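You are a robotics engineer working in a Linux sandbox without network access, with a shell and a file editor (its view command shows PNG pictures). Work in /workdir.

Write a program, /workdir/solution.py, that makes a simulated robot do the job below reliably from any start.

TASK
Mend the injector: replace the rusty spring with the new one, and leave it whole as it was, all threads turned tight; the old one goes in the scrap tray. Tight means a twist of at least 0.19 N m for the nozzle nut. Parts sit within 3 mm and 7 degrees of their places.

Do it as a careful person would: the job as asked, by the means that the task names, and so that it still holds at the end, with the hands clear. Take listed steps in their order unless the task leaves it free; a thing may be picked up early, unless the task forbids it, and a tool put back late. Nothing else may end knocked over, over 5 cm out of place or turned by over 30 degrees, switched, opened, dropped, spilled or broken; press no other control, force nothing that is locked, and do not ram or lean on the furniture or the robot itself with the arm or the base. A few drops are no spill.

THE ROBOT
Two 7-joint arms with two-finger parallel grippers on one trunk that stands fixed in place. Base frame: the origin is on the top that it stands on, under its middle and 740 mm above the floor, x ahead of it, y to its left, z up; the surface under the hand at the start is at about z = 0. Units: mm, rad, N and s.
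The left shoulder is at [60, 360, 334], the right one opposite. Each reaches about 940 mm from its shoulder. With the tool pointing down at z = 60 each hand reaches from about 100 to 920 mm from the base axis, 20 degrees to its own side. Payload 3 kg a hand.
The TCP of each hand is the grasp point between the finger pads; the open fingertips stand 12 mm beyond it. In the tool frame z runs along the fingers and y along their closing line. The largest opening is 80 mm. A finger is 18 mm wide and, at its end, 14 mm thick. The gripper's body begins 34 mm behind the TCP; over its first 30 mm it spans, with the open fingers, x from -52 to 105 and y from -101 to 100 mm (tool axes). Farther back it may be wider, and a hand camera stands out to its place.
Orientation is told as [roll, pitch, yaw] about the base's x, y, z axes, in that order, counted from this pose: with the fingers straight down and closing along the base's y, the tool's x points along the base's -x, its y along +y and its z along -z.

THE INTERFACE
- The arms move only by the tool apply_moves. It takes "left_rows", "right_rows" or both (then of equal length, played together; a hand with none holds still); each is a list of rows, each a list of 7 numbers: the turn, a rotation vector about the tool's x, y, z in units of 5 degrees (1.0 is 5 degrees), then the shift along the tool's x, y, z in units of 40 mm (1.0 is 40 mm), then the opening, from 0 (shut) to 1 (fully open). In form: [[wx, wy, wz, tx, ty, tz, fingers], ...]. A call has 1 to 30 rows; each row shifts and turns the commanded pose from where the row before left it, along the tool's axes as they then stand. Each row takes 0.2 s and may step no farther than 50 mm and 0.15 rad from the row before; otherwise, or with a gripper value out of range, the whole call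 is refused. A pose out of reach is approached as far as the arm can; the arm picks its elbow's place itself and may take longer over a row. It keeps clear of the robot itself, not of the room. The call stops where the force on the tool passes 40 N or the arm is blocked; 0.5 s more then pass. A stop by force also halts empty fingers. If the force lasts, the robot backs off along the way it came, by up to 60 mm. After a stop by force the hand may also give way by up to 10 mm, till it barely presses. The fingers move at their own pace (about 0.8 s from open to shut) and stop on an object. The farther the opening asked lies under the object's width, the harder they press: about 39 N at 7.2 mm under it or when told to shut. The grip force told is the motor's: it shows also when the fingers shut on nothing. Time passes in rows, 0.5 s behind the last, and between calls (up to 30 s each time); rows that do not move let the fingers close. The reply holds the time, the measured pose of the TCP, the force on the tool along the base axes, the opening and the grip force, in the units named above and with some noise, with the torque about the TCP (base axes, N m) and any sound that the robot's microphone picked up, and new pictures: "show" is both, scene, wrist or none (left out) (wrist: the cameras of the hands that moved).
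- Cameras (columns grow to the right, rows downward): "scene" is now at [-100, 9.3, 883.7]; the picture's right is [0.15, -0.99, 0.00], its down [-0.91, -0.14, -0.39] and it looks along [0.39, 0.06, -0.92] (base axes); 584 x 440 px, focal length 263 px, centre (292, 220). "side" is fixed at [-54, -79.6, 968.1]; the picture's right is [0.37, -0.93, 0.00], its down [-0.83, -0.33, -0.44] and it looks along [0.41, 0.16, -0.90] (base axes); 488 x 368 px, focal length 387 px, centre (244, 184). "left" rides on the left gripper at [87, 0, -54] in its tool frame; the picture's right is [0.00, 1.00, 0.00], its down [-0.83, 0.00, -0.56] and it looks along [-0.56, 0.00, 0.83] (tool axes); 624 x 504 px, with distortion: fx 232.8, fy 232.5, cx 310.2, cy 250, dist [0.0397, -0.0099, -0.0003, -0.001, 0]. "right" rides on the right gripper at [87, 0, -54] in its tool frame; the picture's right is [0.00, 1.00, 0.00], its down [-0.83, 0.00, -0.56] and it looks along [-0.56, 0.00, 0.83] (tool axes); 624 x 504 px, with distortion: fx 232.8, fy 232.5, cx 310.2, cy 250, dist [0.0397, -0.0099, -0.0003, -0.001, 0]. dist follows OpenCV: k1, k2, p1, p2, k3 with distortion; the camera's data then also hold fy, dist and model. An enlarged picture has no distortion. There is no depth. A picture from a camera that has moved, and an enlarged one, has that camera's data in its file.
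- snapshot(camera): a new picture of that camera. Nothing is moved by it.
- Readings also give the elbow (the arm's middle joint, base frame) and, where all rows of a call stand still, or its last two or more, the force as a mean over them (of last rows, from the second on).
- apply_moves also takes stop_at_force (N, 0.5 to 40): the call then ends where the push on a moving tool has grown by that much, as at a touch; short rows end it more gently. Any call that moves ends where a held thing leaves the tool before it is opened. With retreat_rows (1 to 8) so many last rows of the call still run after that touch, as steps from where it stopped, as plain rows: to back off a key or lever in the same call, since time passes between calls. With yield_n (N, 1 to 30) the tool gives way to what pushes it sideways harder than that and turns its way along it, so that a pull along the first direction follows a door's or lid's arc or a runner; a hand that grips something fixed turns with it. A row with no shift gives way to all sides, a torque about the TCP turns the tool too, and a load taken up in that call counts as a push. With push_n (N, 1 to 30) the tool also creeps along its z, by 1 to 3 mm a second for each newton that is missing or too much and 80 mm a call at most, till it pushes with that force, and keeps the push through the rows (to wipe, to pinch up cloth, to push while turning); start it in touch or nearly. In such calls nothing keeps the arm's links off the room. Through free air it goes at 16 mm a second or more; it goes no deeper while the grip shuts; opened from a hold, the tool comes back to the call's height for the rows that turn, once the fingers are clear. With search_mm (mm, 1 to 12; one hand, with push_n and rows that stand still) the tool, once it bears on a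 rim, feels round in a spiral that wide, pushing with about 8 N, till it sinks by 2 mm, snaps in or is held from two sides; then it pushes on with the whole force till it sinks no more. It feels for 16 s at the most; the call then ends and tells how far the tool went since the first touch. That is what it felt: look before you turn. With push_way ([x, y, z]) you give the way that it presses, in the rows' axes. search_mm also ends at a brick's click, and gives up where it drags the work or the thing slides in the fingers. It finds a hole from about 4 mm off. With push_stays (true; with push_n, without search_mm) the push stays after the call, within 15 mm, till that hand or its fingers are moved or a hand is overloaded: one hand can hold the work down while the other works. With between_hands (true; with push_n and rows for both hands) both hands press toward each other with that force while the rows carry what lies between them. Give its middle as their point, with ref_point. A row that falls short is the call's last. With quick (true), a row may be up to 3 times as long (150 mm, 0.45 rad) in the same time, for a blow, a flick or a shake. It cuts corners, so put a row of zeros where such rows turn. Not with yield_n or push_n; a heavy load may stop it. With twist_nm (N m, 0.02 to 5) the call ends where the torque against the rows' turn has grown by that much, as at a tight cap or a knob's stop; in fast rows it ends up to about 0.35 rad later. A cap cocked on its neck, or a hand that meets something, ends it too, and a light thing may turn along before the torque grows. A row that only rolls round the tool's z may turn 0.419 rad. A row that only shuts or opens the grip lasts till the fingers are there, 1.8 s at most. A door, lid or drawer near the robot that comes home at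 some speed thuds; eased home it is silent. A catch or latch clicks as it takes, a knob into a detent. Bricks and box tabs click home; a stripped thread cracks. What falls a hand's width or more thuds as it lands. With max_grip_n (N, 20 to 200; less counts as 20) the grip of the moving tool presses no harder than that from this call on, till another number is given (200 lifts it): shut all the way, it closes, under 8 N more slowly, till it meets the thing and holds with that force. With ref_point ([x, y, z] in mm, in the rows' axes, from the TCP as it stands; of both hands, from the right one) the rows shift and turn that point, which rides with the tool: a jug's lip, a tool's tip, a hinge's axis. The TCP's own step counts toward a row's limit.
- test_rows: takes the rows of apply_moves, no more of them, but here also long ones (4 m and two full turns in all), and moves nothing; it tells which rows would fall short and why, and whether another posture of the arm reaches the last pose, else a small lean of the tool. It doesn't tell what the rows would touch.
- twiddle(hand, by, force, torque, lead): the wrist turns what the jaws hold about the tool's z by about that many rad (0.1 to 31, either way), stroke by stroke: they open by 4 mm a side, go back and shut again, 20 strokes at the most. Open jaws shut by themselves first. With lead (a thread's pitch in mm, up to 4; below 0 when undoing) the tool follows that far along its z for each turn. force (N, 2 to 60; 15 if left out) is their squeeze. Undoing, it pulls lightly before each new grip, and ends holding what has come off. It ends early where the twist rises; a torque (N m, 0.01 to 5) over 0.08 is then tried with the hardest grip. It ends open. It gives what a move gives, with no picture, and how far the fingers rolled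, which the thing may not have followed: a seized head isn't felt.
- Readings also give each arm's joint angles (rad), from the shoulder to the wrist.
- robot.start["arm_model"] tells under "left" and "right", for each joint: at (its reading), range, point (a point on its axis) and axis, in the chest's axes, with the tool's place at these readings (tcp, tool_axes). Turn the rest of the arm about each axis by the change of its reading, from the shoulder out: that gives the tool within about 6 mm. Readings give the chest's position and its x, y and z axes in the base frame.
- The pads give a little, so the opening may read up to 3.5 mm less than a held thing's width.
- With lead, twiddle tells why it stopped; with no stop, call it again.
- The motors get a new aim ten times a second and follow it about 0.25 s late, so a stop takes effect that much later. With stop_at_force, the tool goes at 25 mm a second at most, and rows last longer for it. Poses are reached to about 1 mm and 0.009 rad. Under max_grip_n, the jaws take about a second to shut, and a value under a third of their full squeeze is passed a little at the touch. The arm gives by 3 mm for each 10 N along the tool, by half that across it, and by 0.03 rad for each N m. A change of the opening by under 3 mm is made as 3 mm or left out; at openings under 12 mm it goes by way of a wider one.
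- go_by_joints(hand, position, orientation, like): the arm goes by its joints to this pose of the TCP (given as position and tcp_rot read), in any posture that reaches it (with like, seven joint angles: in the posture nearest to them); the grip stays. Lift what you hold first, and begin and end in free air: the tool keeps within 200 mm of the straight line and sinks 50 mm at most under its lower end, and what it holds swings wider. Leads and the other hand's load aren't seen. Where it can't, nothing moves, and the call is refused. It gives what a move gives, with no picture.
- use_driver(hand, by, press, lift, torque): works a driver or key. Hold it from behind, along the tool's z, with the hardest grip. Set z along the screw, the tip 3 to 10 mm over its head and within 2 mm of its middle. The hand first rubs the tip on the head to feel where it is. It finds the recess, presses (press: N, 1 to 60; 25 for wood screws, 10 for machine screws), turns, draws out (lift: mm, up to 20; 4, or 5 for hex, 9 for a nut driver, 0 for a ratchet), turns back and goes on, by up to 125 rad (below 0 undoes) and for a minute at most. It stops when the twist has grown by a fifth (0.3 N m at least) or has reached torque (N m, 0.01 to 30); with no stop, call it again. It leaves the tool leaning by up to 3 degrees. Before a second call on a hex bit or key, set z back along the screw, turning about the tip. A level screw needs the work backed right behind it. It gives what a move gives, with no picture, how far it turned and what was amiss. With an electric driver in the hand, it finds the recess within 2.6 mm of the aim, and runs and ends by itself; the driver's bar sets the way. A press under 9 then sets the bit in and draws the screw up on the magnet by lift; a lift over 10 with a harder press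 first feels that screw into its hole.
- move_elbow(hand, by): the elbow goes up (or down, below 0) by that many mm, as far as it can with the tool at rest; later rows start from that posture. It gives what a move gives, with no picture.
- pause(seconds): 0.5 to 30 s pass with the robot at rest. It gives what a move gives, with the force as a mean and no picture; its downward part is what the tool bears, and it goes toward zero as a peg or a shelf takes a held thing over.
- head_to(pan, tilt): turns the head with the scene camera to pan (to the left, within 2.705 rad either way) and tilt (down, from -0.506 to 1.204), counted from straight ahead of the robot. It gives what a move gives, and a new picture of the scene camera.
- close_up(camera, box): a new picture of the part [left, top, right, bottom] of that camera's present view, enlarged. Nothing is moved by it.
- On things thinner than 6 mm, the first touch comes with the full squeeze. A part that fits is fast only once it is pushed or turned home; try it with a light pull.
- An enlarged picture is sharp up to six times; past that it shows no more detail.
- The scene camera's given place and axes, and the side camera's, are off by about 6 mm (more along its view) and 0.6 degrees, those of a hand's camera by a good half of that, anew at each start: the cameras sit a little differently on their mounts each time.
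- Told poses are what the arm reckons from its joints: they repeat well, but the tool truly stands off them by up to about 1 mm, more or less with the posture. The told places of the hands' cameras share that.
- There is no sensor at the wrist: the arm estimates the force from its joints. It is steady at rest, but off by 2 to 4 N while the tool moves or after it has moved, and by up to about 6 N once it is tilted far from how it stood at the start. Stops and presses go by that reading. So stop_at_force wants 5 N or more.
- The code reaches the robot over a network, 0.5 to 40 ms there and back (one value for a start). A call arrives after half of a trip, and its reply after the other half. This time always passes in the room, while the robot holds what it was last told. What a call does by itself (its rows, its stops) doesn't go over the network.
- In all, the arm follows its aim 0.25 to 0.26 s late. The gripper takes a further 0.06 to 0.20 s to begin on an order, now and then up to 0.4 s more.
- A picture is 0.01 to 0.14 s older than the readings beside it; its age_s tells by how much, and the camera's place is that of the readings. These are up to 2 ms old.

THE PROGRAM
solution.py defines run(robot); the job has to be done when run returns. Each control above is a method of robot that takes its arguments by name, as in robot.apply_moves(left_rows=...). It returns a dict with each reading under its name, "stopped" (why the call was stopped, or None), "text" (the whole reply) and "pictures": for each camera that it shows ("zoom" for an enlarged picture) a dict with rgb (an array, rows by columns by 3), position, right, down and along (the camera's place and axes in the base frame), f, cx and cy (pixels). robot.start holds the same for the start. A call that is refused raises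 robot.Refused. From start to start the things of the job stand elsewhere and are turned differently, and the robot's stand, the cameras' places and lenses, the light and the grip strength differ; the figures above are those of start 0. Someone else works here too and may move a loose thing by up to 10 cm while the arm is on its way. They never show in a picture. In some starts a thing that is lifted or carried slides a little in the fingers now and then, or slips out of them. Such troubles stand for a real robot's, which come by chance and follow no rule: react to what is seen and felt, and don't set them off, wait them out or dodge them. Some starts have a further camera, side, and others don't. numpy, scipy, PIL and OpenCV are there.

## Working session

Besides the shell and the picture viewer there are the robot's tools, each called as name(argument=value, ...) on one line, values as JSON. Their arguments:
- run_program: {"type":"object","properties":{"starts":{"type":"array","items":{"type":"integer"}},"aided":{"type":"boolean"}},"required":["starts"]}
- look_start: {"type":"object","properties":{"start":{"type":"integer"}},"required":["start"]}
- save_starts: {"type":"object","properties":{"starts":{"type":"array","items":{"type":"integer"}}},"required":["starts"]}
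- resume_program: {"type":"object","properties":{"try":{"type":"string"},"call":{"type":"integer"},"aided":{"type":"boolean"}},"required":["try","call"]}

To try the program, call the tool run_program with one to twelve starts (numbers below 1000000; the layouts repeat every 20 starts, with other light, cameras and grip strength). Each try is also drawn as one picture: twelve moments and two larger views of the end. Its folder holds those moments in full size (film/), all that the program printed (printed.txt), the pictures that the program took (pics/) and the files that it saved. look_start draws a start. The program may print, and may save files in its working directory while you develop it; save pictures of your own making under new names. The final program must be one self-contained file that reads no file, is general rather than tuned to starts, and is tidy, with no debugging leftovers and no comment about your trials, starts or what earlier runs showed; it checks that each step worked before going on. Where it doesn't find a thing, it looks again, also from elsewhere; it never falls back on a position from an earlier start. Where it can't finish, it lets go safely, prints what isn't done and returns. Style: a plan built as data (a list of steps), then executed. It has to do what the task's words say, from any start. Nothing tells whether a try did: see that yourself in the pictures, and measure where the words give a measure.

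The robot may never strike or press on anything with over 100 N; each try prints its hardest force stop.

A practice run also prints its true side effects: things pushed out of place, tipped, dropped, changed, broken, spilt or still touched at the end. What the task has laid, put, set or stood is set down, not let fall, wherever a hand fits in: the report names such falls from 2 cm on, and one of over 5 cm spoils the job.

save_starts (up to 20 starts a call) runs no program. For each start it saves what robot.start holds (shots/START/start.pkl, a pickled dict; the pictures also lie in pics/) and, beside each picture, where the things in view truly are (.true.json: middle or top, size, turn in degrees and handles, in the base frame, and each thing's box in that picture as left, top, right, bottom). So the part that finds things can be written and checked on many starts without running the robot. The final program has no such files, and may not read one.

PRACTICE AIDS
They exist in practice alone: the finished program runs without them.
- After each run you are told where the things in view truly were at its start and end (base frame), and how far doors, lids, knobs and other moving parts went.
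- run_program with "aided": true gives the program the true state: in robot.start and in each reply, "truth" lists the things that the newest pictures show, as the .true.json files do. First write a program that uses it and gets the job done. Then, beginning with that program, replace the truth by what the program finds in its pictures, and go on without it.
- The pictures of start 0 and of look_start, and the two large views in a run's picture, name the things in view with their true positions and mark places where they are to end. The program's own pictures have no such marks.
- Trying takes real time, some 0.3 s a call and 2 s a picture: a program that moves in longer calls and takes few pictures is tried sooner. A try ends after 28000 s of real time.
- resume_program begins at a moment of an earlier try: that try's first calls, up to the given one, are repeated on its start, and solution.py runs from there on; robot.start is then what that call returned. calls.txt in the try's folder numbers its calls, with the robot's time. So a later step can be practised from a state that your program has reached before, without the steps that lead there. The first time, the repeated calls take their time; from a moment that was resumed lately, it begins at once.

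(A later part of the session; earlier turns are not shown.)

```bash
                    np.linalg.norm(changes * [1, 1, 1, 2, 0], axis=1) / 12)

    def overview(self, point, turn_by):
        self.hover_over(at_height(point, SAFE_HEIGHT), turn_by, 60)
        return self.arm.pose.copy(), self.arm.look()

    # ------------------------------------------------------------ survey

    def find_injector(self):
        """Choose the arm, and return its first sighting of the nut and the injector's rough place."""
        arms = [Arm(self.robot, hand) for hand in ("left", "right")]
        views = [View(self.robot.start["pictures"]["scene"])]
        places = area((450, 0), 560, 12)
        for attempt in range(4):
            rough = at_height(search(views, STAND_FROM_AFAR, places, (12, 12, 0))[0], 0)
            self.arm, idle = sorted(arms, key=lambda arm: abs(apart(rough, arm.chain.shoulder) - 550))
            idle.stow(rough)
            self.fixed = [Block(np.array([-70, 0]), 950, radius=60), Block(np.array([-20, 0]), 150, (25, 0), 45)]
            self.fixed += self.arm.bulk(False) + idle.bulk(True)
            self.arm.move(self.arm.raised(max(self.arm.pose[2], SAFE_HEIGHT)))
            self.overviews = [self.overview(rough, -120)]
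            place, score = search([self.overviews[0][1]], STAND_PATTERN, area(rough, 60, 8, range(0, 180, 15)), (8, 8, 15))
            sightings = self.sight_nut(place) if score > 0.4 else []
            if sightings:
                return sightings, place
            places = places[apart(places, rough) > 40]
            self.arm.stow(rough)
            views = [View(self.robot.head_to(pan=pan, tilt=1.0)["pictures"]["scene"]) for pan in (-0.4, 0.4)]
        raise Trouble("the injector is not to be seen")

    def sight_nut(self, place):
        guess = Solid(NUT, at_height(place, PARTS["nozzle nut"].home))
        view = self.arm.look_at(guess.hull(16))
        nut = fit(view, guess, [18, 18, 15, 0, 0, 0], [20, 20, 20, 0.01, 0.01, FIRM])
        return [(view, view.axes @ (nut.top - view.origin))] if nut.score > 0.55 else []

    def calibrate(self, sightings):
        """Measure the hand camera's mount; returns the injector's place on the bench."""
        if len(sightings) < 2:
            raise Trouble("the nozzle nut is not clearly seen")
        self.arm.mount, place = calibrate(*zip(*sightings), PARTS["nozzle nut"].home + NUT.height)
        for _, view in self.overviews:
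            view.remount(self.arm.mount)
        return at_height(place, 0)

    def find(self, name, views, pattern, places, steps, least):
        """Search the views for a pattern; where that fails and the hand is empty, look from round about."""
        place, score = search(views, pattern, places, steps)
        for way in RIM[::8]:
            if score < least and not self.held:
                with suppress(NoWay):
                    views = [self.overview(places.mean(0) + 130 * way, turn_by)[1] for turn_by in (-70, 70)]
                    place, score = search(views, pattern, places, steps)
        if score < least:
            raise Trouble(f"the {name} is not to be seen")
        return place

    def find_leaflet(self, views, centre):
        places = area(centre, 400, 14, range(0, 360, 6))
        facing = np.abs(wrapped(places[:, 2] + 90 - bearing_of(places - centre))) < 66
        edge = self.find("leaflet", views, LEAFLET_PATTERN, places[facing], (14, 14, 6), 0.35)
        self.leaflet = Block(at_height(edge, 0) + 97 * about_z(edge[2])[:, 1], 270, (215, 101), yaw=edge[2], lean=0.58)

    def find_tray(self, views, centre, reach):
        place = self.find("scrap tray", views, TRAY_PATTERN, area(centre, reach, 10, range(0, 180, 12)), (10, 10, 12), 0.25)
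        self.tray = Block(at_height(place, 0), 29, (68, 53), yaw=place[2], work=True)

    def survey(self):
        sightings, place = self.find_injector()
        for turn_by in (0, 120):
            self.overviews.append(self.overview(place, turn_by))
            sightings += self.sight_nut(place)
        views = [view for _, view in self.overviews]
        centre = self.calibrate(sightings)
        self.find_leaflet(views, centre)
        for turn_by in (120, 0, -120):
            self.hover_over(at_height(centre, 205), turn_by, 0)
            sightings += self.sight_nut(centre)
        centre = self.calibrate(sightings)

        yaw = search(views, STAND_PATTERN, area(centre, 0, 1, range(0, 180, 6)), (0, 0, 6))[0][2]
        to_leaflet = bearing_of(self.leaflet.centre - centre)
        self.fixed += stand_blocks(centre, min(yaw - 90, yaw + 90, key=lambda side: abs(wrapped(side - to_leaflet))))
        self.solids = {name: Solid(part.shape, at_height(centre, part.home)) for name, part in PARTS.items()}
        self.solids["body"] = Solid(BODY, at_height(centre, BODY_FOOT))
        self.find_tray(views, centre, 400)
        place = self.find("new spring", views, SPRING_PATTERN, area(centre, 350, 6), (6, 6, 0), 0.45)
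        self.solids["new spring"] = Solid(SPRING, at_height(place, 0))
        self.spots = bare_spots(views, centre, 280, 36)

    # ------------------------------------------------------------ looking at parts

    def others(self, name, near):
        return [solid for other, solid in self.solids.items()
                if other not in (name, self.held) and apart(solid.foot, near) < 110] + self.load()

    def load(self):
        return [self.carried(self.arm.position, self.arm.axes)] if self.held else []

    def carried(self, tcp, axes):
        return Solid(self.hold.shape, tcp + axes @ self.hold.foot, axes @ self.hold.axis)

    def sight(self, name, view=None, span=6.0):
        """Find a part near its known place, also if it sits a little high or askew; tells whether it is there."""
        guess = self.solids[name]
        view = view or self.arm.look_at(guess.hull(span + 2))
        others = self.others(name, guess.foot)
        found = fit(view, guess, [span, span, 0, 0, 0, 0.1 * (guess.lean > 20)], [span, span, 0.05, 0.01, 0.01, 0.1], others=others)
        if found.score < 0.6 and guess.foot[2] > 40:
            askew = fit(view, guess, [4, 4, 8, 0.2, 0.2, 0], [4, 4, 6, 0.15, 0.15, FIRM], guess.middle, others=others)
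            found = askew if askew.score > found.score + 0.15 else found
        if found.score > SEEN:
            self.solids[name] = found
        return found.score > SEEN

    def sight_held(self, also=np.zeros((0, 3))):
        """Measure how the held part sits in the fingers, and return the picture."""
        view = self.arm.look_at(np.vstack([self.load()[0].hull(8), also]))
        guess, axes = self.carried(view.tcp, view.tool_axes), about_z(self.arm.pose[3])
        found = fit(view, guess, [2, 1, 0, 0, 0, 0], [2, 1, 0.25, 0.005, 0.02, 0.005], view.tcp, axes)
        slid = fit(view, guess, [5, 0, 10, 0, 0.25, 0], [5, 1, 9, 0.01, 0.2, 0.01], view.tcp, axes)
        found = slid if slid.score > found.score + 0.08 else found
        if found.score > SEEN - 0.1:
            self.note_hold(found, view.tcp, view.tool_axes)
        return view

    def note_hold(self, solid, tcp, axes):
        self.hold = Solid(solid.shape, (solid.foot - tcp) @ axes, solid.axis @ axes)

    def seek(self, name, likely):
        """Find a part again: at the likely places first, then wherever the bench has changed."""
        near = self.arm.position
        for self.solids[name] in likely:
            with suppress(NoWay):
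                self.hover_over(at_height(self.solids[name].foot, self.pile_top(self.solids[name].foot) + 50), 0, 30)
                if self.sight(name):
                    return
        del self.solids[name]
        views = []
        for pose, _ in self.overviews:
            self.travel(pose[None])
            views.append(self.arm.look())
        self.find_leaflet(views, self.solids["body"].foot)
        self.find_tray(views, self.tray.centre, 150)
        shape, before = PARTS[name].shape, [view for _, view in self.overviews]
        known = [solid.hull(3) for solid in self.solids.values()] + [self.leaflet.hull()]
        known += [Solid(NUT, at_height(self.solids["body"].foot, height)).hull(3) for height in (85, 102)]
        for place in changed_places(before, views, near, known, shape.height, 8):
            with suppress(NoWay):
                found = self.inspect(shape, at_height(place, TRAY_FLOOR * self.tray.covers(place)))
                if found.score > 0.47 and all(np.linalg.norm(found.middle - other.middle) > 10 for other in self.solids.values()):
                    self.solids[name] = found
                    return
        raise Trouble(f"the {name} is not to be seen")

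    def inspect(self, shape, place):
        views = []
        for turn_by in (-60, 60):
            self.hover_over(at_height(place, 130), turn_by, 60)
            views.append(self.arm.look_at(np.vstack([place + RIM * (0.7 * shape.height + 18) + z * UP for z in (0, 35)])))
        return recognise(views, shape, place)

    def pile_top(self, point):
        tops = [solid.hull()[:, 2].max() for name, solid in self.solids.items()
                if name != self.held and apart(solid.middle, point) < 9]
        return max(tops + [point[2]])

    # ------------------------------------------------------------ taking and putting

    def grips(self, name, solid):
        """Poses for gripping a part, and penalties by how far the hand will then have to tilt to stand it up."""
        part, lean = PARTS[name], solid.lean
        if 20 < lean < 160:
            point = solid.at(part.grip if lean < 60 else part.side_grip)
            poses = grid(*point[:, None], bearing_of(solid.axis) + np.array([0, 180]), np.arange(-30, 51, 5))
            slant = np.abs(poses[:, 4] + np.where(poses[:, 3] == poses[0, 3], -lean, lean))
            penalties = 0.5 * slant + 60 * (slant > part.slant)
        elif lean < 20:
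            point = solid.at(part.grip)
            poses = grid(*point[:, None], self.yaws(point, 10), spread(min(40, part.slant - 2), 8) if point[2] < 60 else [0])
            penalties = 0.3 * np.abs(poses[:, 4])
        else:
            point = solid.at(8)
            poses = grid(*point[:, None], self.yaws(point), [-45, -40, -35])
            penalties = np.zeros(len(poses))
        tilts = np.radians(np.abs(poses[:, 4]))
        poses[:, 2] = np.maximum(poses[:, 2], solid.base + 2 + 12 * np.cos(tilts) + 9 * np.sin(tilts))
        return self.arm.within_wrist(poses), penalties

    def take(self, name):
        for attempt in range(4):
            self.arm.opening = PARTS[name].width + (17, 9)[attempt // 2]
            goals, penalties = self.grips(name, self.solids[name])
            try:
                planned = goals[self.travel(goals, penalties, hover=45)]
            except NoWay:
                continue
            if not self.sight(name):
                raise Lost(f"the {name} is not where it was")
            goals = self.grips(name, self.solids[name])[0]
            goal = goals[np.linalg.norm(goals - planned, axis=1).argmin()]
            if np.abs(goal - planned).max() > 4:
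                continue
            self.go(goal + [0, 0, 45, 0, 0])
            if self.guarded(goal, step=5) and self.pull(name):
                return
            self.let_go()
        raise Trouble(f"the {name} could not be taken")

    def pull(self, name):
        """Grip a part and draw it straight up, clear of what it stood on; tells whether it came."""
        solid = self.solids[name]
        self.note_hold(solid, self.arm.position, self.arm.axes)
        self.hold.foot[1] -= self.hold.at(PARTS[name].side_grip)[1]
        self.arm.set_fingers(0)
        self.held = name
        rise = self.pile_top(at_height(solid.middle, solid.base)) - solid.base + 16
        came = self.guarded(self.arm.raised(self.arm.pose[2] + rise), step=5, force=20)
        if came:
            self.sight_held()
        return came

    def let_go(self):
        if self.held:
            self.arm.set_fingers(PARTS[self.held].width + 11)
            self.held = None
        self.go(self.arm.raised(self.arm.pose[2] + 45), step=20)

    def upright_tilt(self):
        """The tilt of the hand at which the held part stands upright."""
        return np.degrees(np.arctan2(self.hold.axis[0], -self.hold.axis[2]))

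    def holding_at(self, poses):
        """Poses of the hand that bring the held part's foot to where the given poses would bring the TCP."""
        return np.column_stack([poses[:, :3] - hand_axes(poses) @ self.hold.foot, poses[:, 3:]])

    def stand_at(self, feet, penalties, under):
        """Carry the held part to one of the feet and lower it there, upright; returns it as it then stands."""
        if abs(self.upright_tilt()) > PARTS[self.held].slant:
            raise NoWay(f"the {self.held} lies across the fingers")

        def poses(foot, yaws, tilt):
            return self.holding_at(grid(*foot[:, None], yaws, [tilt if abs(tilt - self.upright_tilt()) < 1.5 else self.upright_tilt()]))

        goals = np.vstack([poses(foot, self.yaws(foot), round(self.arm.pose[4])) for foot in feet])
        hover, each = self.pile_top(feet[0]) - feet[0][2] + 16, len(goals) // len(feet)
        foot = feet[self.travel(goals, np.repeat(penalties, each), hover) // each].copy()
        self.aim = Solid(self.hold.shape, foot)
        for attempt in range(6):
            if under:
                if self.sight(under, self.sight_held(self.solids[under].hull(3)[-24:]), 3.0):
                    foot[:2] = self.solids[under].top[:2]
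            else:
                self.sight_held()
            goal = poses(foot, self.arm.pose[3:4], self.arm.pose[4])[0]
            above = goal + [0, 0, hover, 0, 0]
            if np.abs(above - self.arm.pose).max() < 3:
                self.go(above - [0, 0, 11, 0, 0], step=10)
                self.guarded(goal - [0, 0, 0.4, 0, 0])
                if self.arm.position[2] < goal[2] + 2.5:
                    return Solid(self.hold.shape, foot)
            self.go(above, step=10)
        raise Trouble(f"the {self.held} does not go into its place")

    def lay_down(self):
        """Lay the held part on the bench so that the next grip on it can be a better one."""
        name, upright = self.held, self.upright_tilt()
        options = [(solid, [*solid.foot, bearing_of(solid.axis) + back, wrapped(upright + sign * solid.lean)])
                   for spot in self.free_spots(name, 4)[0] for solid in self.hold.shape.resting(spot)
                   for back, sign in ((0, 1), (180, -1)) if 20 < solid.lean < 160 and -32 < wrapped(upright + sign * solid.lean) < 58]
        if not options:
            raise Trouble(f"the {name} cannot be turned upright")
        goals = self.arm.within_wrist(self.holding_at(np.array([pose for _, pose in options])))
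        regrips = [min(zip(*self.grips(name, solid)), key=lambda grip: grip[1] + 0.6 * max(grip[0][4] - 45, 0)) for solid, _ in options]
        later = self.arm.rate(*map(np.array, zip(*regrips)), finger_skin(PARTS[name].width + 17), self.blocks(), 45)[0]
        index = self.travel(goals, np.minimum(later, 300), hover=25)
        self.guarded(goals[index] - [0, 0, 0.4, 0, 0])
        self.solids[name] = options[index][0]
        self.let_go()

    def settled(self, name):
        """Whether a part that was just let go stands upright at the height that it should."""
        guess = self.solids[name]
        view = self.arm.look_at(guess.hull(7))
        found = fit(view, guess, [3, 3, 3, 0, 0, 0], [3, 3, 3, 0.05, 0.05, FIRM], others=self.others(name, guess.foot))
        return found.score > SEEN and abs(found.foot[2] - guess.foot[2]) < 2.5 and found.lean < 5 and self.sight(name, view, 3.0)

    def handle(self, name, put, done=lambda: False):
        """Take a part and put it away, through slips, regrips and searches; put() tells whether it worked."""
        for attempt in range(9):
            self.aim = None
            try:
                if self.held != name:
                    if done():
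                        return
                    self.take(name)
                try:
                    if put():
                        return
                except NoWay:
                    self.lay_down()
            except Lost:
                likely = [solid for solid in (self.aim, self.solids[name]) if solid and self.held]
                self.let_go()
                self.seek(name, likely)
        raise Trouble(f"the {name} could not be put in its place")

    def put_upright(self, name, feet, penalties=0.0, under=None):
        self.solids[name] = self.stand_at(feet, penalties, under)
        self.let_go()
        return self.settled(name)

    def free_spots(self, name, count):
        """Bare spots near the injector, well within reach and apart from other things, and their costs."""
        cost = 0.06 * apart(self.spots, self.solids["body"].foot)
        cost += 0.12 * np.maximum(np.abs(apart(self.spots, self.arm.chain.shoulder) - 610) - 120, 0)
        room = 85 + 0.8 * PARTS[name].shape.height
        gaps = [(apart(self.spots, solid.middle), room + 30 * (other == "new spring"))
                for other, solid in self.solids.items() if other != name and solid.base < 40]
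        gaps += [(apart(self.spots, self.tray.centre), room + 30), (self.tray.distance(self.spots), 60)]
        gaps += [(block.distance(self.spots + 50 * UP), 100) for block in self.fixed + [self.leaflet]]
        for gap, wanted in gaps:
            cost += np.where(gap < 40, np.inf, 0.2 * np.maximum(wanted - gap, 0) / (1 + 3 * (wanted == 100)))
        chosen = []
        for index in np.argsort(cost):
            if len(chosen) < count and cost[index] < np.inf and all(apart(self.spots[chosen], self.spots[index]) > 45):
                chosen.append(index)
        if not chosen:
            raise Trouble("there is no free spot on the bench")
        return self.spots[chosen], cost[chosen]

    # ------------------------------------------------------------ steps of the plan

    def park(self, name, upright):
        """Stand a part on the bench; unless it has to be upright, it may stay where it has fallen."""
        self.handle(name, lambda: self.put_upright(name, *self.free_spots(name, 8)),
                    lambda: self.solids[name].base < 20 and not upright)

    def fit_on(self, name, under, sink):
        """Put a part on another so that its foot lies that far below the other's top."""
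        def put():
            top = self.solids[under].top
            return self.put_upright(name, [top - sink * UP], under=under)

        self.handle(name, put)

    def scrap(self, name):
        def put():
            foot = at_height(self.tray.centre, TRAY_FLOOR)
            goals = grid(*foot[:, None], self.yaws(foot), self.arm.pose[4] + spread(30, 10))
            axes = hand_axes(goals)
            goals[:, :2] -= (axes @ self.hold.middle)[:, :2]
            goals[:, 2] -= (axes @ self.tool_points().T)[:, 2].min(1)
            goal = goals[self.travel(goals, 0.8 * np.abs(goals[:, 4] - self.arm.pose[4]), hover=110)]
            self.find_tray([self.arm.look()], foot, 150)
            if apart(self.tray.centre, foot) > 12:
                return False
            self.sight_held()
            self.go(goal + [0, 0, 35, 0, 0], step=20)
            self.guarded(goal)
            self.solids[name] = self.load()[0]
            self.let_go()
            if not self.sight(name, span=12):
                raise Lost(f"the {name} is not where it was put")
            return in_tray()

        def in_tray():
            return self.solids[name].base < 10 and self.tray.distance(self.solids[name].middle * [1, 1, 0]) < -8

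        self.handle(name, put, in_tray)

    def turn_nut(self, by, **options):
        """Twiddle the nut, starting with room in the wrist for a stroke that way; returns why that ended."""
        part = PARTS["nozzle nut"]
        point = self.solids["nozzle nut"].at(part.grip)
        pose = np.array([*point, self.arm.middle_yaw(point) + 75 * np.sign(by), 0])
        self.arm.set_fingers(part.width + 20)
        if np.linalg.norm(self.arm.pose[:3] - point) > 9:
            self.travel(pose[None], hover=45)
            if not self.guarded(pose, step=5):
                raise Trouble("the fingers do not go round the nozzle nut")
        self.go(pose)
        self.arm.raise_elbow()
        self.arm.twiddle(by=by, force=30, lead=np.sign(by) * THREAD_PITCH, **options)
        return self.arm.reply["stopped"] or ""

    def nut_height(self):
        guess = self.solids["nozzle nut"]
        guess = Solid(NUT, at_height(guess.foot, self.arm.position[2] - PARTS["nozzle nut"].grip))
        found = fit(self.arm.look_at(guess.hull(8)), guess, [2, 2, 8, 0, 0, 0], [1, 1, 8, 0.02, 0.02, FIRM])
        if found.score < SEEN:
            raise Trouble("the nozzle nut is not clearly seen")
        self.solids["nozzle nut"] = found
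        return found.foot[2]

    def unscrew(self, name):
        for attempt in range(8):
            off = "come off" in self.turn_nut(-31)
            if self.nut_height() > THREAD_START - 1 or off:
                with suppress(Lost):
                    if self.pull(name):
                        self.go(self.arm.pose - [0, 0, 0, 0.6 * (self.arm.pose[3] - self.arm.middle_yaw(self.arm.pose[:3])), 0])
                        return
                if self.arm.gap < 2:
                    self.let_go()
                    return self.seek(name, [Solid(NUT, at_height(self.solids[name].foot, THREAD_START))])
                self.held = None
        raise Trouble(f"the {name} does not come off")

    def tighten(self, name):
        firm = 0
        for attempt in range(12):
            stopped = "torque asked for" in self.turn_nut(2 if firm else 31, torque=TIGHTENING_TORQUE)
            seated = self.nut_height() < PARTS[name].home + 1.5
            firm = firm + 1 if stopped else 0
            if firm == 2 and seated:
                return
            if firm == 2:
                self.turn_nut(-7)
                firm = 0
        raise Trouble(f"the {name} does not come tight")

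    def withdraw(self):
        """Set down what is still held, and take the hand clear."""
        if self.held and self.arm.gap > 2:
            try:
                self.put_upright(self.held, *self.free_spots(self.held, 8))
            except Trouble:
                self.guarded(self.arm.raised(12), step=5)
        self.let_go()
        self.go(self.arm.raised(max(self.arm.pose[2], SAFE_HEIGHT)))


PLAN = [
    ("find the injector, the new spring and the tray", Job.survey, ()),
    ("unscrew the nozzle nut", Job.unscrew, ("nozzle nut",)),
    ("stand the nozzle nut on the bench", Job.park, ("nozzle nut", True)),
    ("put the nozzle on the bench", Job.park, ("nozzle", False)),
    ("put the spring cage on the bench", Job.park, ("spring cage", False)),
    ("rest the spring seat on the nut", Job.fit_on, ("spring seat", "nozzle nut", 6)),
    ("put the rusty spring in the scrap tray", Job.scrap, ("rusty spring",)),
    ("fit the new spring", Job.fit_on, ("new spring", "body", 8)),
    ("fit the spring seat", Job.fit_on, ("spring seat", "new spring", 6)),
    ("fit the spring cage", Job.fit_on, ("spring cage", "spring seat", 54)),
    ("fit the nozzle", Job.fit_on, ("nozzle", "spring cage", 0)),
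    ("set the nozzle nut on its thread", Job.fit_on, ("nozzle nut", "nozzle", 183 - THREAD_START)),
    ("screw the nozzle nut tight", Job.tighten, ("nozzle nut",)),
    ("take the hand clear", Job.withdraw, ()),
]


def run(robot):
    job = Job(robot)
    for index, (title, action, arguments) in enumerate(PLAN):
        try:
            action(job, *arguments)
        except (Trouble, robot.Refused) as trouble:
            print(f"Stopped: {trouble}. Not done: {'; '.join(step[0] for step in PLAN[index:])}.")
            with suppress(Trouble, robot.Refused):
                job.withdraw()
            return
        print(f"Done: {title}.")
E
python3 - <<'E'
p='/workdir/src/00_head.py'; s=open(p).read()
s=s.replace("import itertools\n","import itertools\nfrom contextlib import suppress\n"); open(p,'w').write(s)
p='/workdir/src/15_shape.py'; s=open(p).read()
s=s.replace('''    @property
    def lean(self):''','''    @property
    def base(self):
        """The height of its lowest point."""
        lean = np.radians(self.lean)
        return self.foot[2] + min(z * np.cos(lean) - radius * np.sin(lean) for z, radius in self.shape.profile)

    @property
    def lean(self):''')
s=s.replace('''            sink = min((z - self.height / 2) * np.cos(lean) - radius * np.sin(lean) for z, radius in self.profile)
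''','').replace('''                yield Solid(self, place - sink * UP - self.height / 2 * axis, axis)''','''                solid = Solid(self, place - self.height / 2 * axis, axis)
                yield Solid(self, solid.foot + (place[2] - solid.base) * UP, axis)''')
open(p,'w').write(s)
p='/workdir/src/50_job.py'; s=open(p).read()
s=s.replace("self.aim = Solid(self.hold.shape, foot)","self.bound_for = Solid(self.hold.shape, foot)").replace("self.aim = None","self.bound_for = None").replace("(self.aim, self.solids[name])","(self.bound_for, self.solids[name])")
s=s.replace("        self.hold = None        # and that part in the tool's frame\n","        self.hold = None        # that part in the tool's frame\n        self.bound_for = None   # and at the place that it is being lowered to\n")
open(p,'w').write(s)

# ---- mock
p='/workdir/dev/mock.py'; s=open(p).read()
s=s.replace("np.clip(nut.foot[2]-2.5*lead,85,93.5)","np.clip(nut.foot[2]-2.5*lead,85,91.3)").replace("if z>93.4 and by<0: s.fingers(hand,0)","if z>91.2 and by<0: s.fingers(hand,0); return s.reply(hand,'come off')").replace("'twist rises' if","'torque asked for' if")
s=s.replace("o=s.S[k]; s.held=k;","o=s.S[k]\n            if np.linalg.norm(o.middle-p)>40: s.gap=0; return\n            s.held=k; s.carry+=1; s.run=0;")
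s=s.replace("        if g<5 and not s.held:","        if s.gap==0 and g<5: return\n        if g<5 and not s.held:")
s=s.replace("s.held=None; s.gap=80;","s.held=None; s.carry=0; s.rng=np.random.default_rng(n+int(os.environ.get('SEED',0))*100); s.drop=s.rng.integers(1,12) if os.environ.get('SEED') else -1; s.gap=80;")
s=s.replace("s.fingers(h,r[6]*80); s.t+=.2\n","""s.fingers(h,r[6]*80); s.t+=.2
            if s.held and s.carry==s.drop and np.hypot(*(R@r[3:6])[:2])>.2:
                while 1:
                    at=at_height(p,0)+[*s.rng.normal(0,70,2),0]; sh=s.S[s.held].shape; L=s.rng.choice(sh.rests[1:3] if sh is SPRING else [x for x in sh.rests if x]); o=[x for x in sh.resting(at) if abs(x.lean-L)<1]; o=o[s.rng.integers(len(o))]
                    if min(b.distance(o.hull()).min() for b in J.blocks())>1: break
                print(f'   DROP {s.held} lean {o.lean:.0f} bearing {bearing_of(o.axis):.0f} at {at.round()} room {min(b.distance(o.hull()).min() for b in J.blocks()):.0f}'); s.S[s.held]=o; s.lost=s.held; s.held=None; s.gap=0; s.drop=-1; return s.reply(h,'left the tool')
""")
s=s.replace("    def pause(","""    def move_elbow(s,hand,by):
        ch=s.A[hand].chain; p,R=s.cmd[hand]; s.t+=2; s.elb=getattr(s,'elb',0)+1
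        for _ in range(150):
            q=s.q[hand]; pts,ax,tcp,tool=ch.frames(q[None]); J_=np.concatenate([np.cross(ax,tcp[:,None]-pts)/300,ax],2)[0]; n=np.linalg.svd(J_.T)[2][-1]
            c=max((q+.03*n,q-.03*n),key=lambda x:ch.frames(x[None])[0][0,3,2])
            if ch.slack(c)<.03 or ch.frames(c[None])[0][0,3,2]<pts[0,3,2]+.02: break
            s.q[hand]=c; s.go(hand,p,R)
        return s.reply(hand)
    def pause(""")
i=s.index("_plan=Arm.plan"); j=s.index("_i=Job.__init__")
s=s[:i]+'''def changed_places(b,a,near,known,size,count): return [at_height(M.S[M.lost].middle,0)]
def recognise(views,shape,place): o=M.S[M.lost]; return Solid(o.shape,o.foot,o.axis,.8)
_rate=Arm.rate
def rate(s,goals,pen,tp,blocks,hover):
    c,w=_rate(s,goals,pen,tp,blocks,hover); i=c.argmin(); who=sys._getframe(2).f_code.co_name
    if c[i]==np.inf: print('   no way',who,J.held,goals[0].round()); return c,w
    q=s.joints; R=[]
    for k,P in enumerate(legs_of(w[i:i+1])):
        Q,_=s.chain.follow(q,P); q=Q[:,-1]; R.append(round(clearance(s.chain,Q,P,tp,blocks,k!=1)[0]))
    if VERB or R[2]<6 or R[0]<4 or s.chain.slack(q)[0]<.2 or abs(goals[i,4])>20: print('  ',who,J.held,goals[i].round(),'z',w[i,1:3,2].round(),'room',R,'slack',s.chain.slack(q).round(2),'cost',c[i].round())
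    return c,w
Arm.rate=rate
'''+s[j:]
s=s.replace("'cpu',round(time.time()-t0),","'elbow',getattr(M,'elb',0),'cpu',round(time.time()-t0),")
open(p,'w').write(s)
import json
L=json.load(open('/workdir/dev/layouts.json')); L['15']['scrap tray']=[189,40,98]; 
for k in('16','17','18'):
    for n in('scrap tray','leaflet'):
        if L[k][n] is None: print(k,n)
json.dump(L,open('/workdir/dev/layouts.json','w'))
E
V=1 python3 dev/mock.py 1
```

```text
16 scrap tray
17 scrap tray
17 leaflet
18 leaflet
start 1
   hover_over None [305.  30. 350. -17.   0.] z [351. 350.] room [298, 83, 83] slack [0.72] cost 4.0
   hover_over None [305.  30. 350. 103.   0.] z [350. 350.] room [83, 84, 96] slack [0.71] cost 1.0
   hover_over None [305.  30. 350. 223.   0.] z [350. 350.] room [96, 96, 106] slack [0.71] cost 5.0
   hover_over None [305.  30. 205. 223.   0.] z [350. 205.] room [106, 106, 108] slack [0.53] cost 7.0
   hover_over None [305.  30. 205. 103.   0.] z [205. 205.] room [108, 107, 107] slack [0.53] cost 1.0
   hover_over None [305.  30. 205. -17.   0.] z [205. 205.] room [107, 107, 107] slack [0.53] cost 5.0
Done: find the injector, the new spring and the tray.
   turn_nut None [305.  30. 155.  28.   0.] z [250. 250.] room [103, 104, 91] slack [0.51] cost 5.0
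Done: unscrew the nozzle nut.
   stand_at nozzle nut [345. 230.  70. 124.   0.] z [310. 310.] room [98, 97, 75] slack [1.03] cost 22.0
Done: stand the nozzle nut on the bench.
   take None [305.  30. 159. 103.   0.] z [250. 250.] room [115, 101, 91] slack [0.51] cost 6.0
   stand_at nozzle [225. 240.  15. 135.   0.] z [250. 250.] room [95, 63, 46] slack [0.97] cost 23.0
Done: put the nozzle on the bench.
   take None [305.  30. 134. 113.   0.] z [190. 190.] room [63, 30, 81] slack [0.5] cost 7.0
   stand_at spring cage [425. 100.  38.  -8.   0.] z [250. 250.] room [100, 104, 22] slack [0.91] cost 29.0
Done: put the spring cage on the bench.
   take None [305.  30. 140. 103.   0.] z [250. 250.] room [66, 100, 81] slack [0.5] cost 8.0
   stand_at spring seat [345. 230.  94. 109.   0.] z [190. 190.] room [92, 102, 103] slack [1.07] cost 3.0
Done: rest the spring seat on the nut.
   take None [305.  30. 120. 103.   0.] z [190. 190.] room [134, 95, 32] slack [0.5] cost 3.0
   put rusty spring [ 215. -100.   30.   74.   20.] z [190. 190.] room [91, 46, 26] slack [0.28] cost 34.0
Done: put the rusty spring in the scrap tray.
   take None [219.  96.  27. 186.  24.] z [130. 130.] room [26, 34, 36] slack [0.69] cost 14.0
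   stand_at new spring [305.  30. 123. 148.  24.] z [190. 190.] room [48, 51, 19] slack [0.59] cost 15.0
Done: fit the new spring.
   take None [345. 230.  94. 129.   0.] z [190. 190.] room [77, 91, 108] slack [1.02] cost 2.0
   stand_at spring seat [305.  30. 139. 118.   0.] z [190. 190.] room [139, 95, 81] slack [0.5] cost 3.0
Done: fit the spring seat.
   take None [425. 100.  38. -13.   0.] z [190. 190.] room [94, 29, 30] slack [0.71] cost 14.0
   stand_at spring cage [305.  30. 133. 103.   0.] z [250. 250.] room [50, 94, 18] slack [0.5] cost 18.0
Done: fit the spring cage.
   take None [225. 240.  15. 140.   0.] z [190. 190.] room [93, 31, 38] slack [0.92] cost 7.0
   stand_at nozzle [305.  30. 158. 103.   0.] z [250. 250.] room [51, 53, 91] slack [0.51] cost 9.0
Done: fit the nozzle.
   take None [345. 230.  70. 109.   0.] z [250. 250.] room [110, 104, 80] slack [1.04] cost 6.0
   stand_at nozzle nut [305.  30. 160. 103.   0.] z [310. 310.] room [101, 103, 13] slack [0.51] cost 25.0
Done: set the nozzle nut on its thread.
   turn_nut None [305.  30. 159. 178.   0.] z [250. 250.] room [110, 111, 91] slack [0.51] cost 5.0
Done: screw the nozzle nut tight.
Done: take the hand clear.
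   sim 641 calls 188 elbow 1 cpu 50 q3,q5 max [0.67 1.43]
```

```bash
cd /workdir; ls; ls src dev; wc -l src/*
```

```text
dev
pics
runs
shots
solution.py
src
start0
dev:
build.py
common.py
geo.py
hook.py
kin0.py
layouts.json
lib.py
mock.py
mont.py
prof.py
reh_lib.py
rehearse.py
t_seek.py
t_survey.py
x_drop.py

src:
00_head.py
15_shape.py
20_view.py
25_fit.py
27_search.py
30_room.py
40_arm.py
50_job.py
   78 src/00_head.py
  118 src/15_shape.py
  144 src/20_view.py
   88 src/25_fit.py
  104 src/27_search.py
  160 src/30_room.py
  179 src/40_arm.py
  564 src/50_job.py
 1435 total
```

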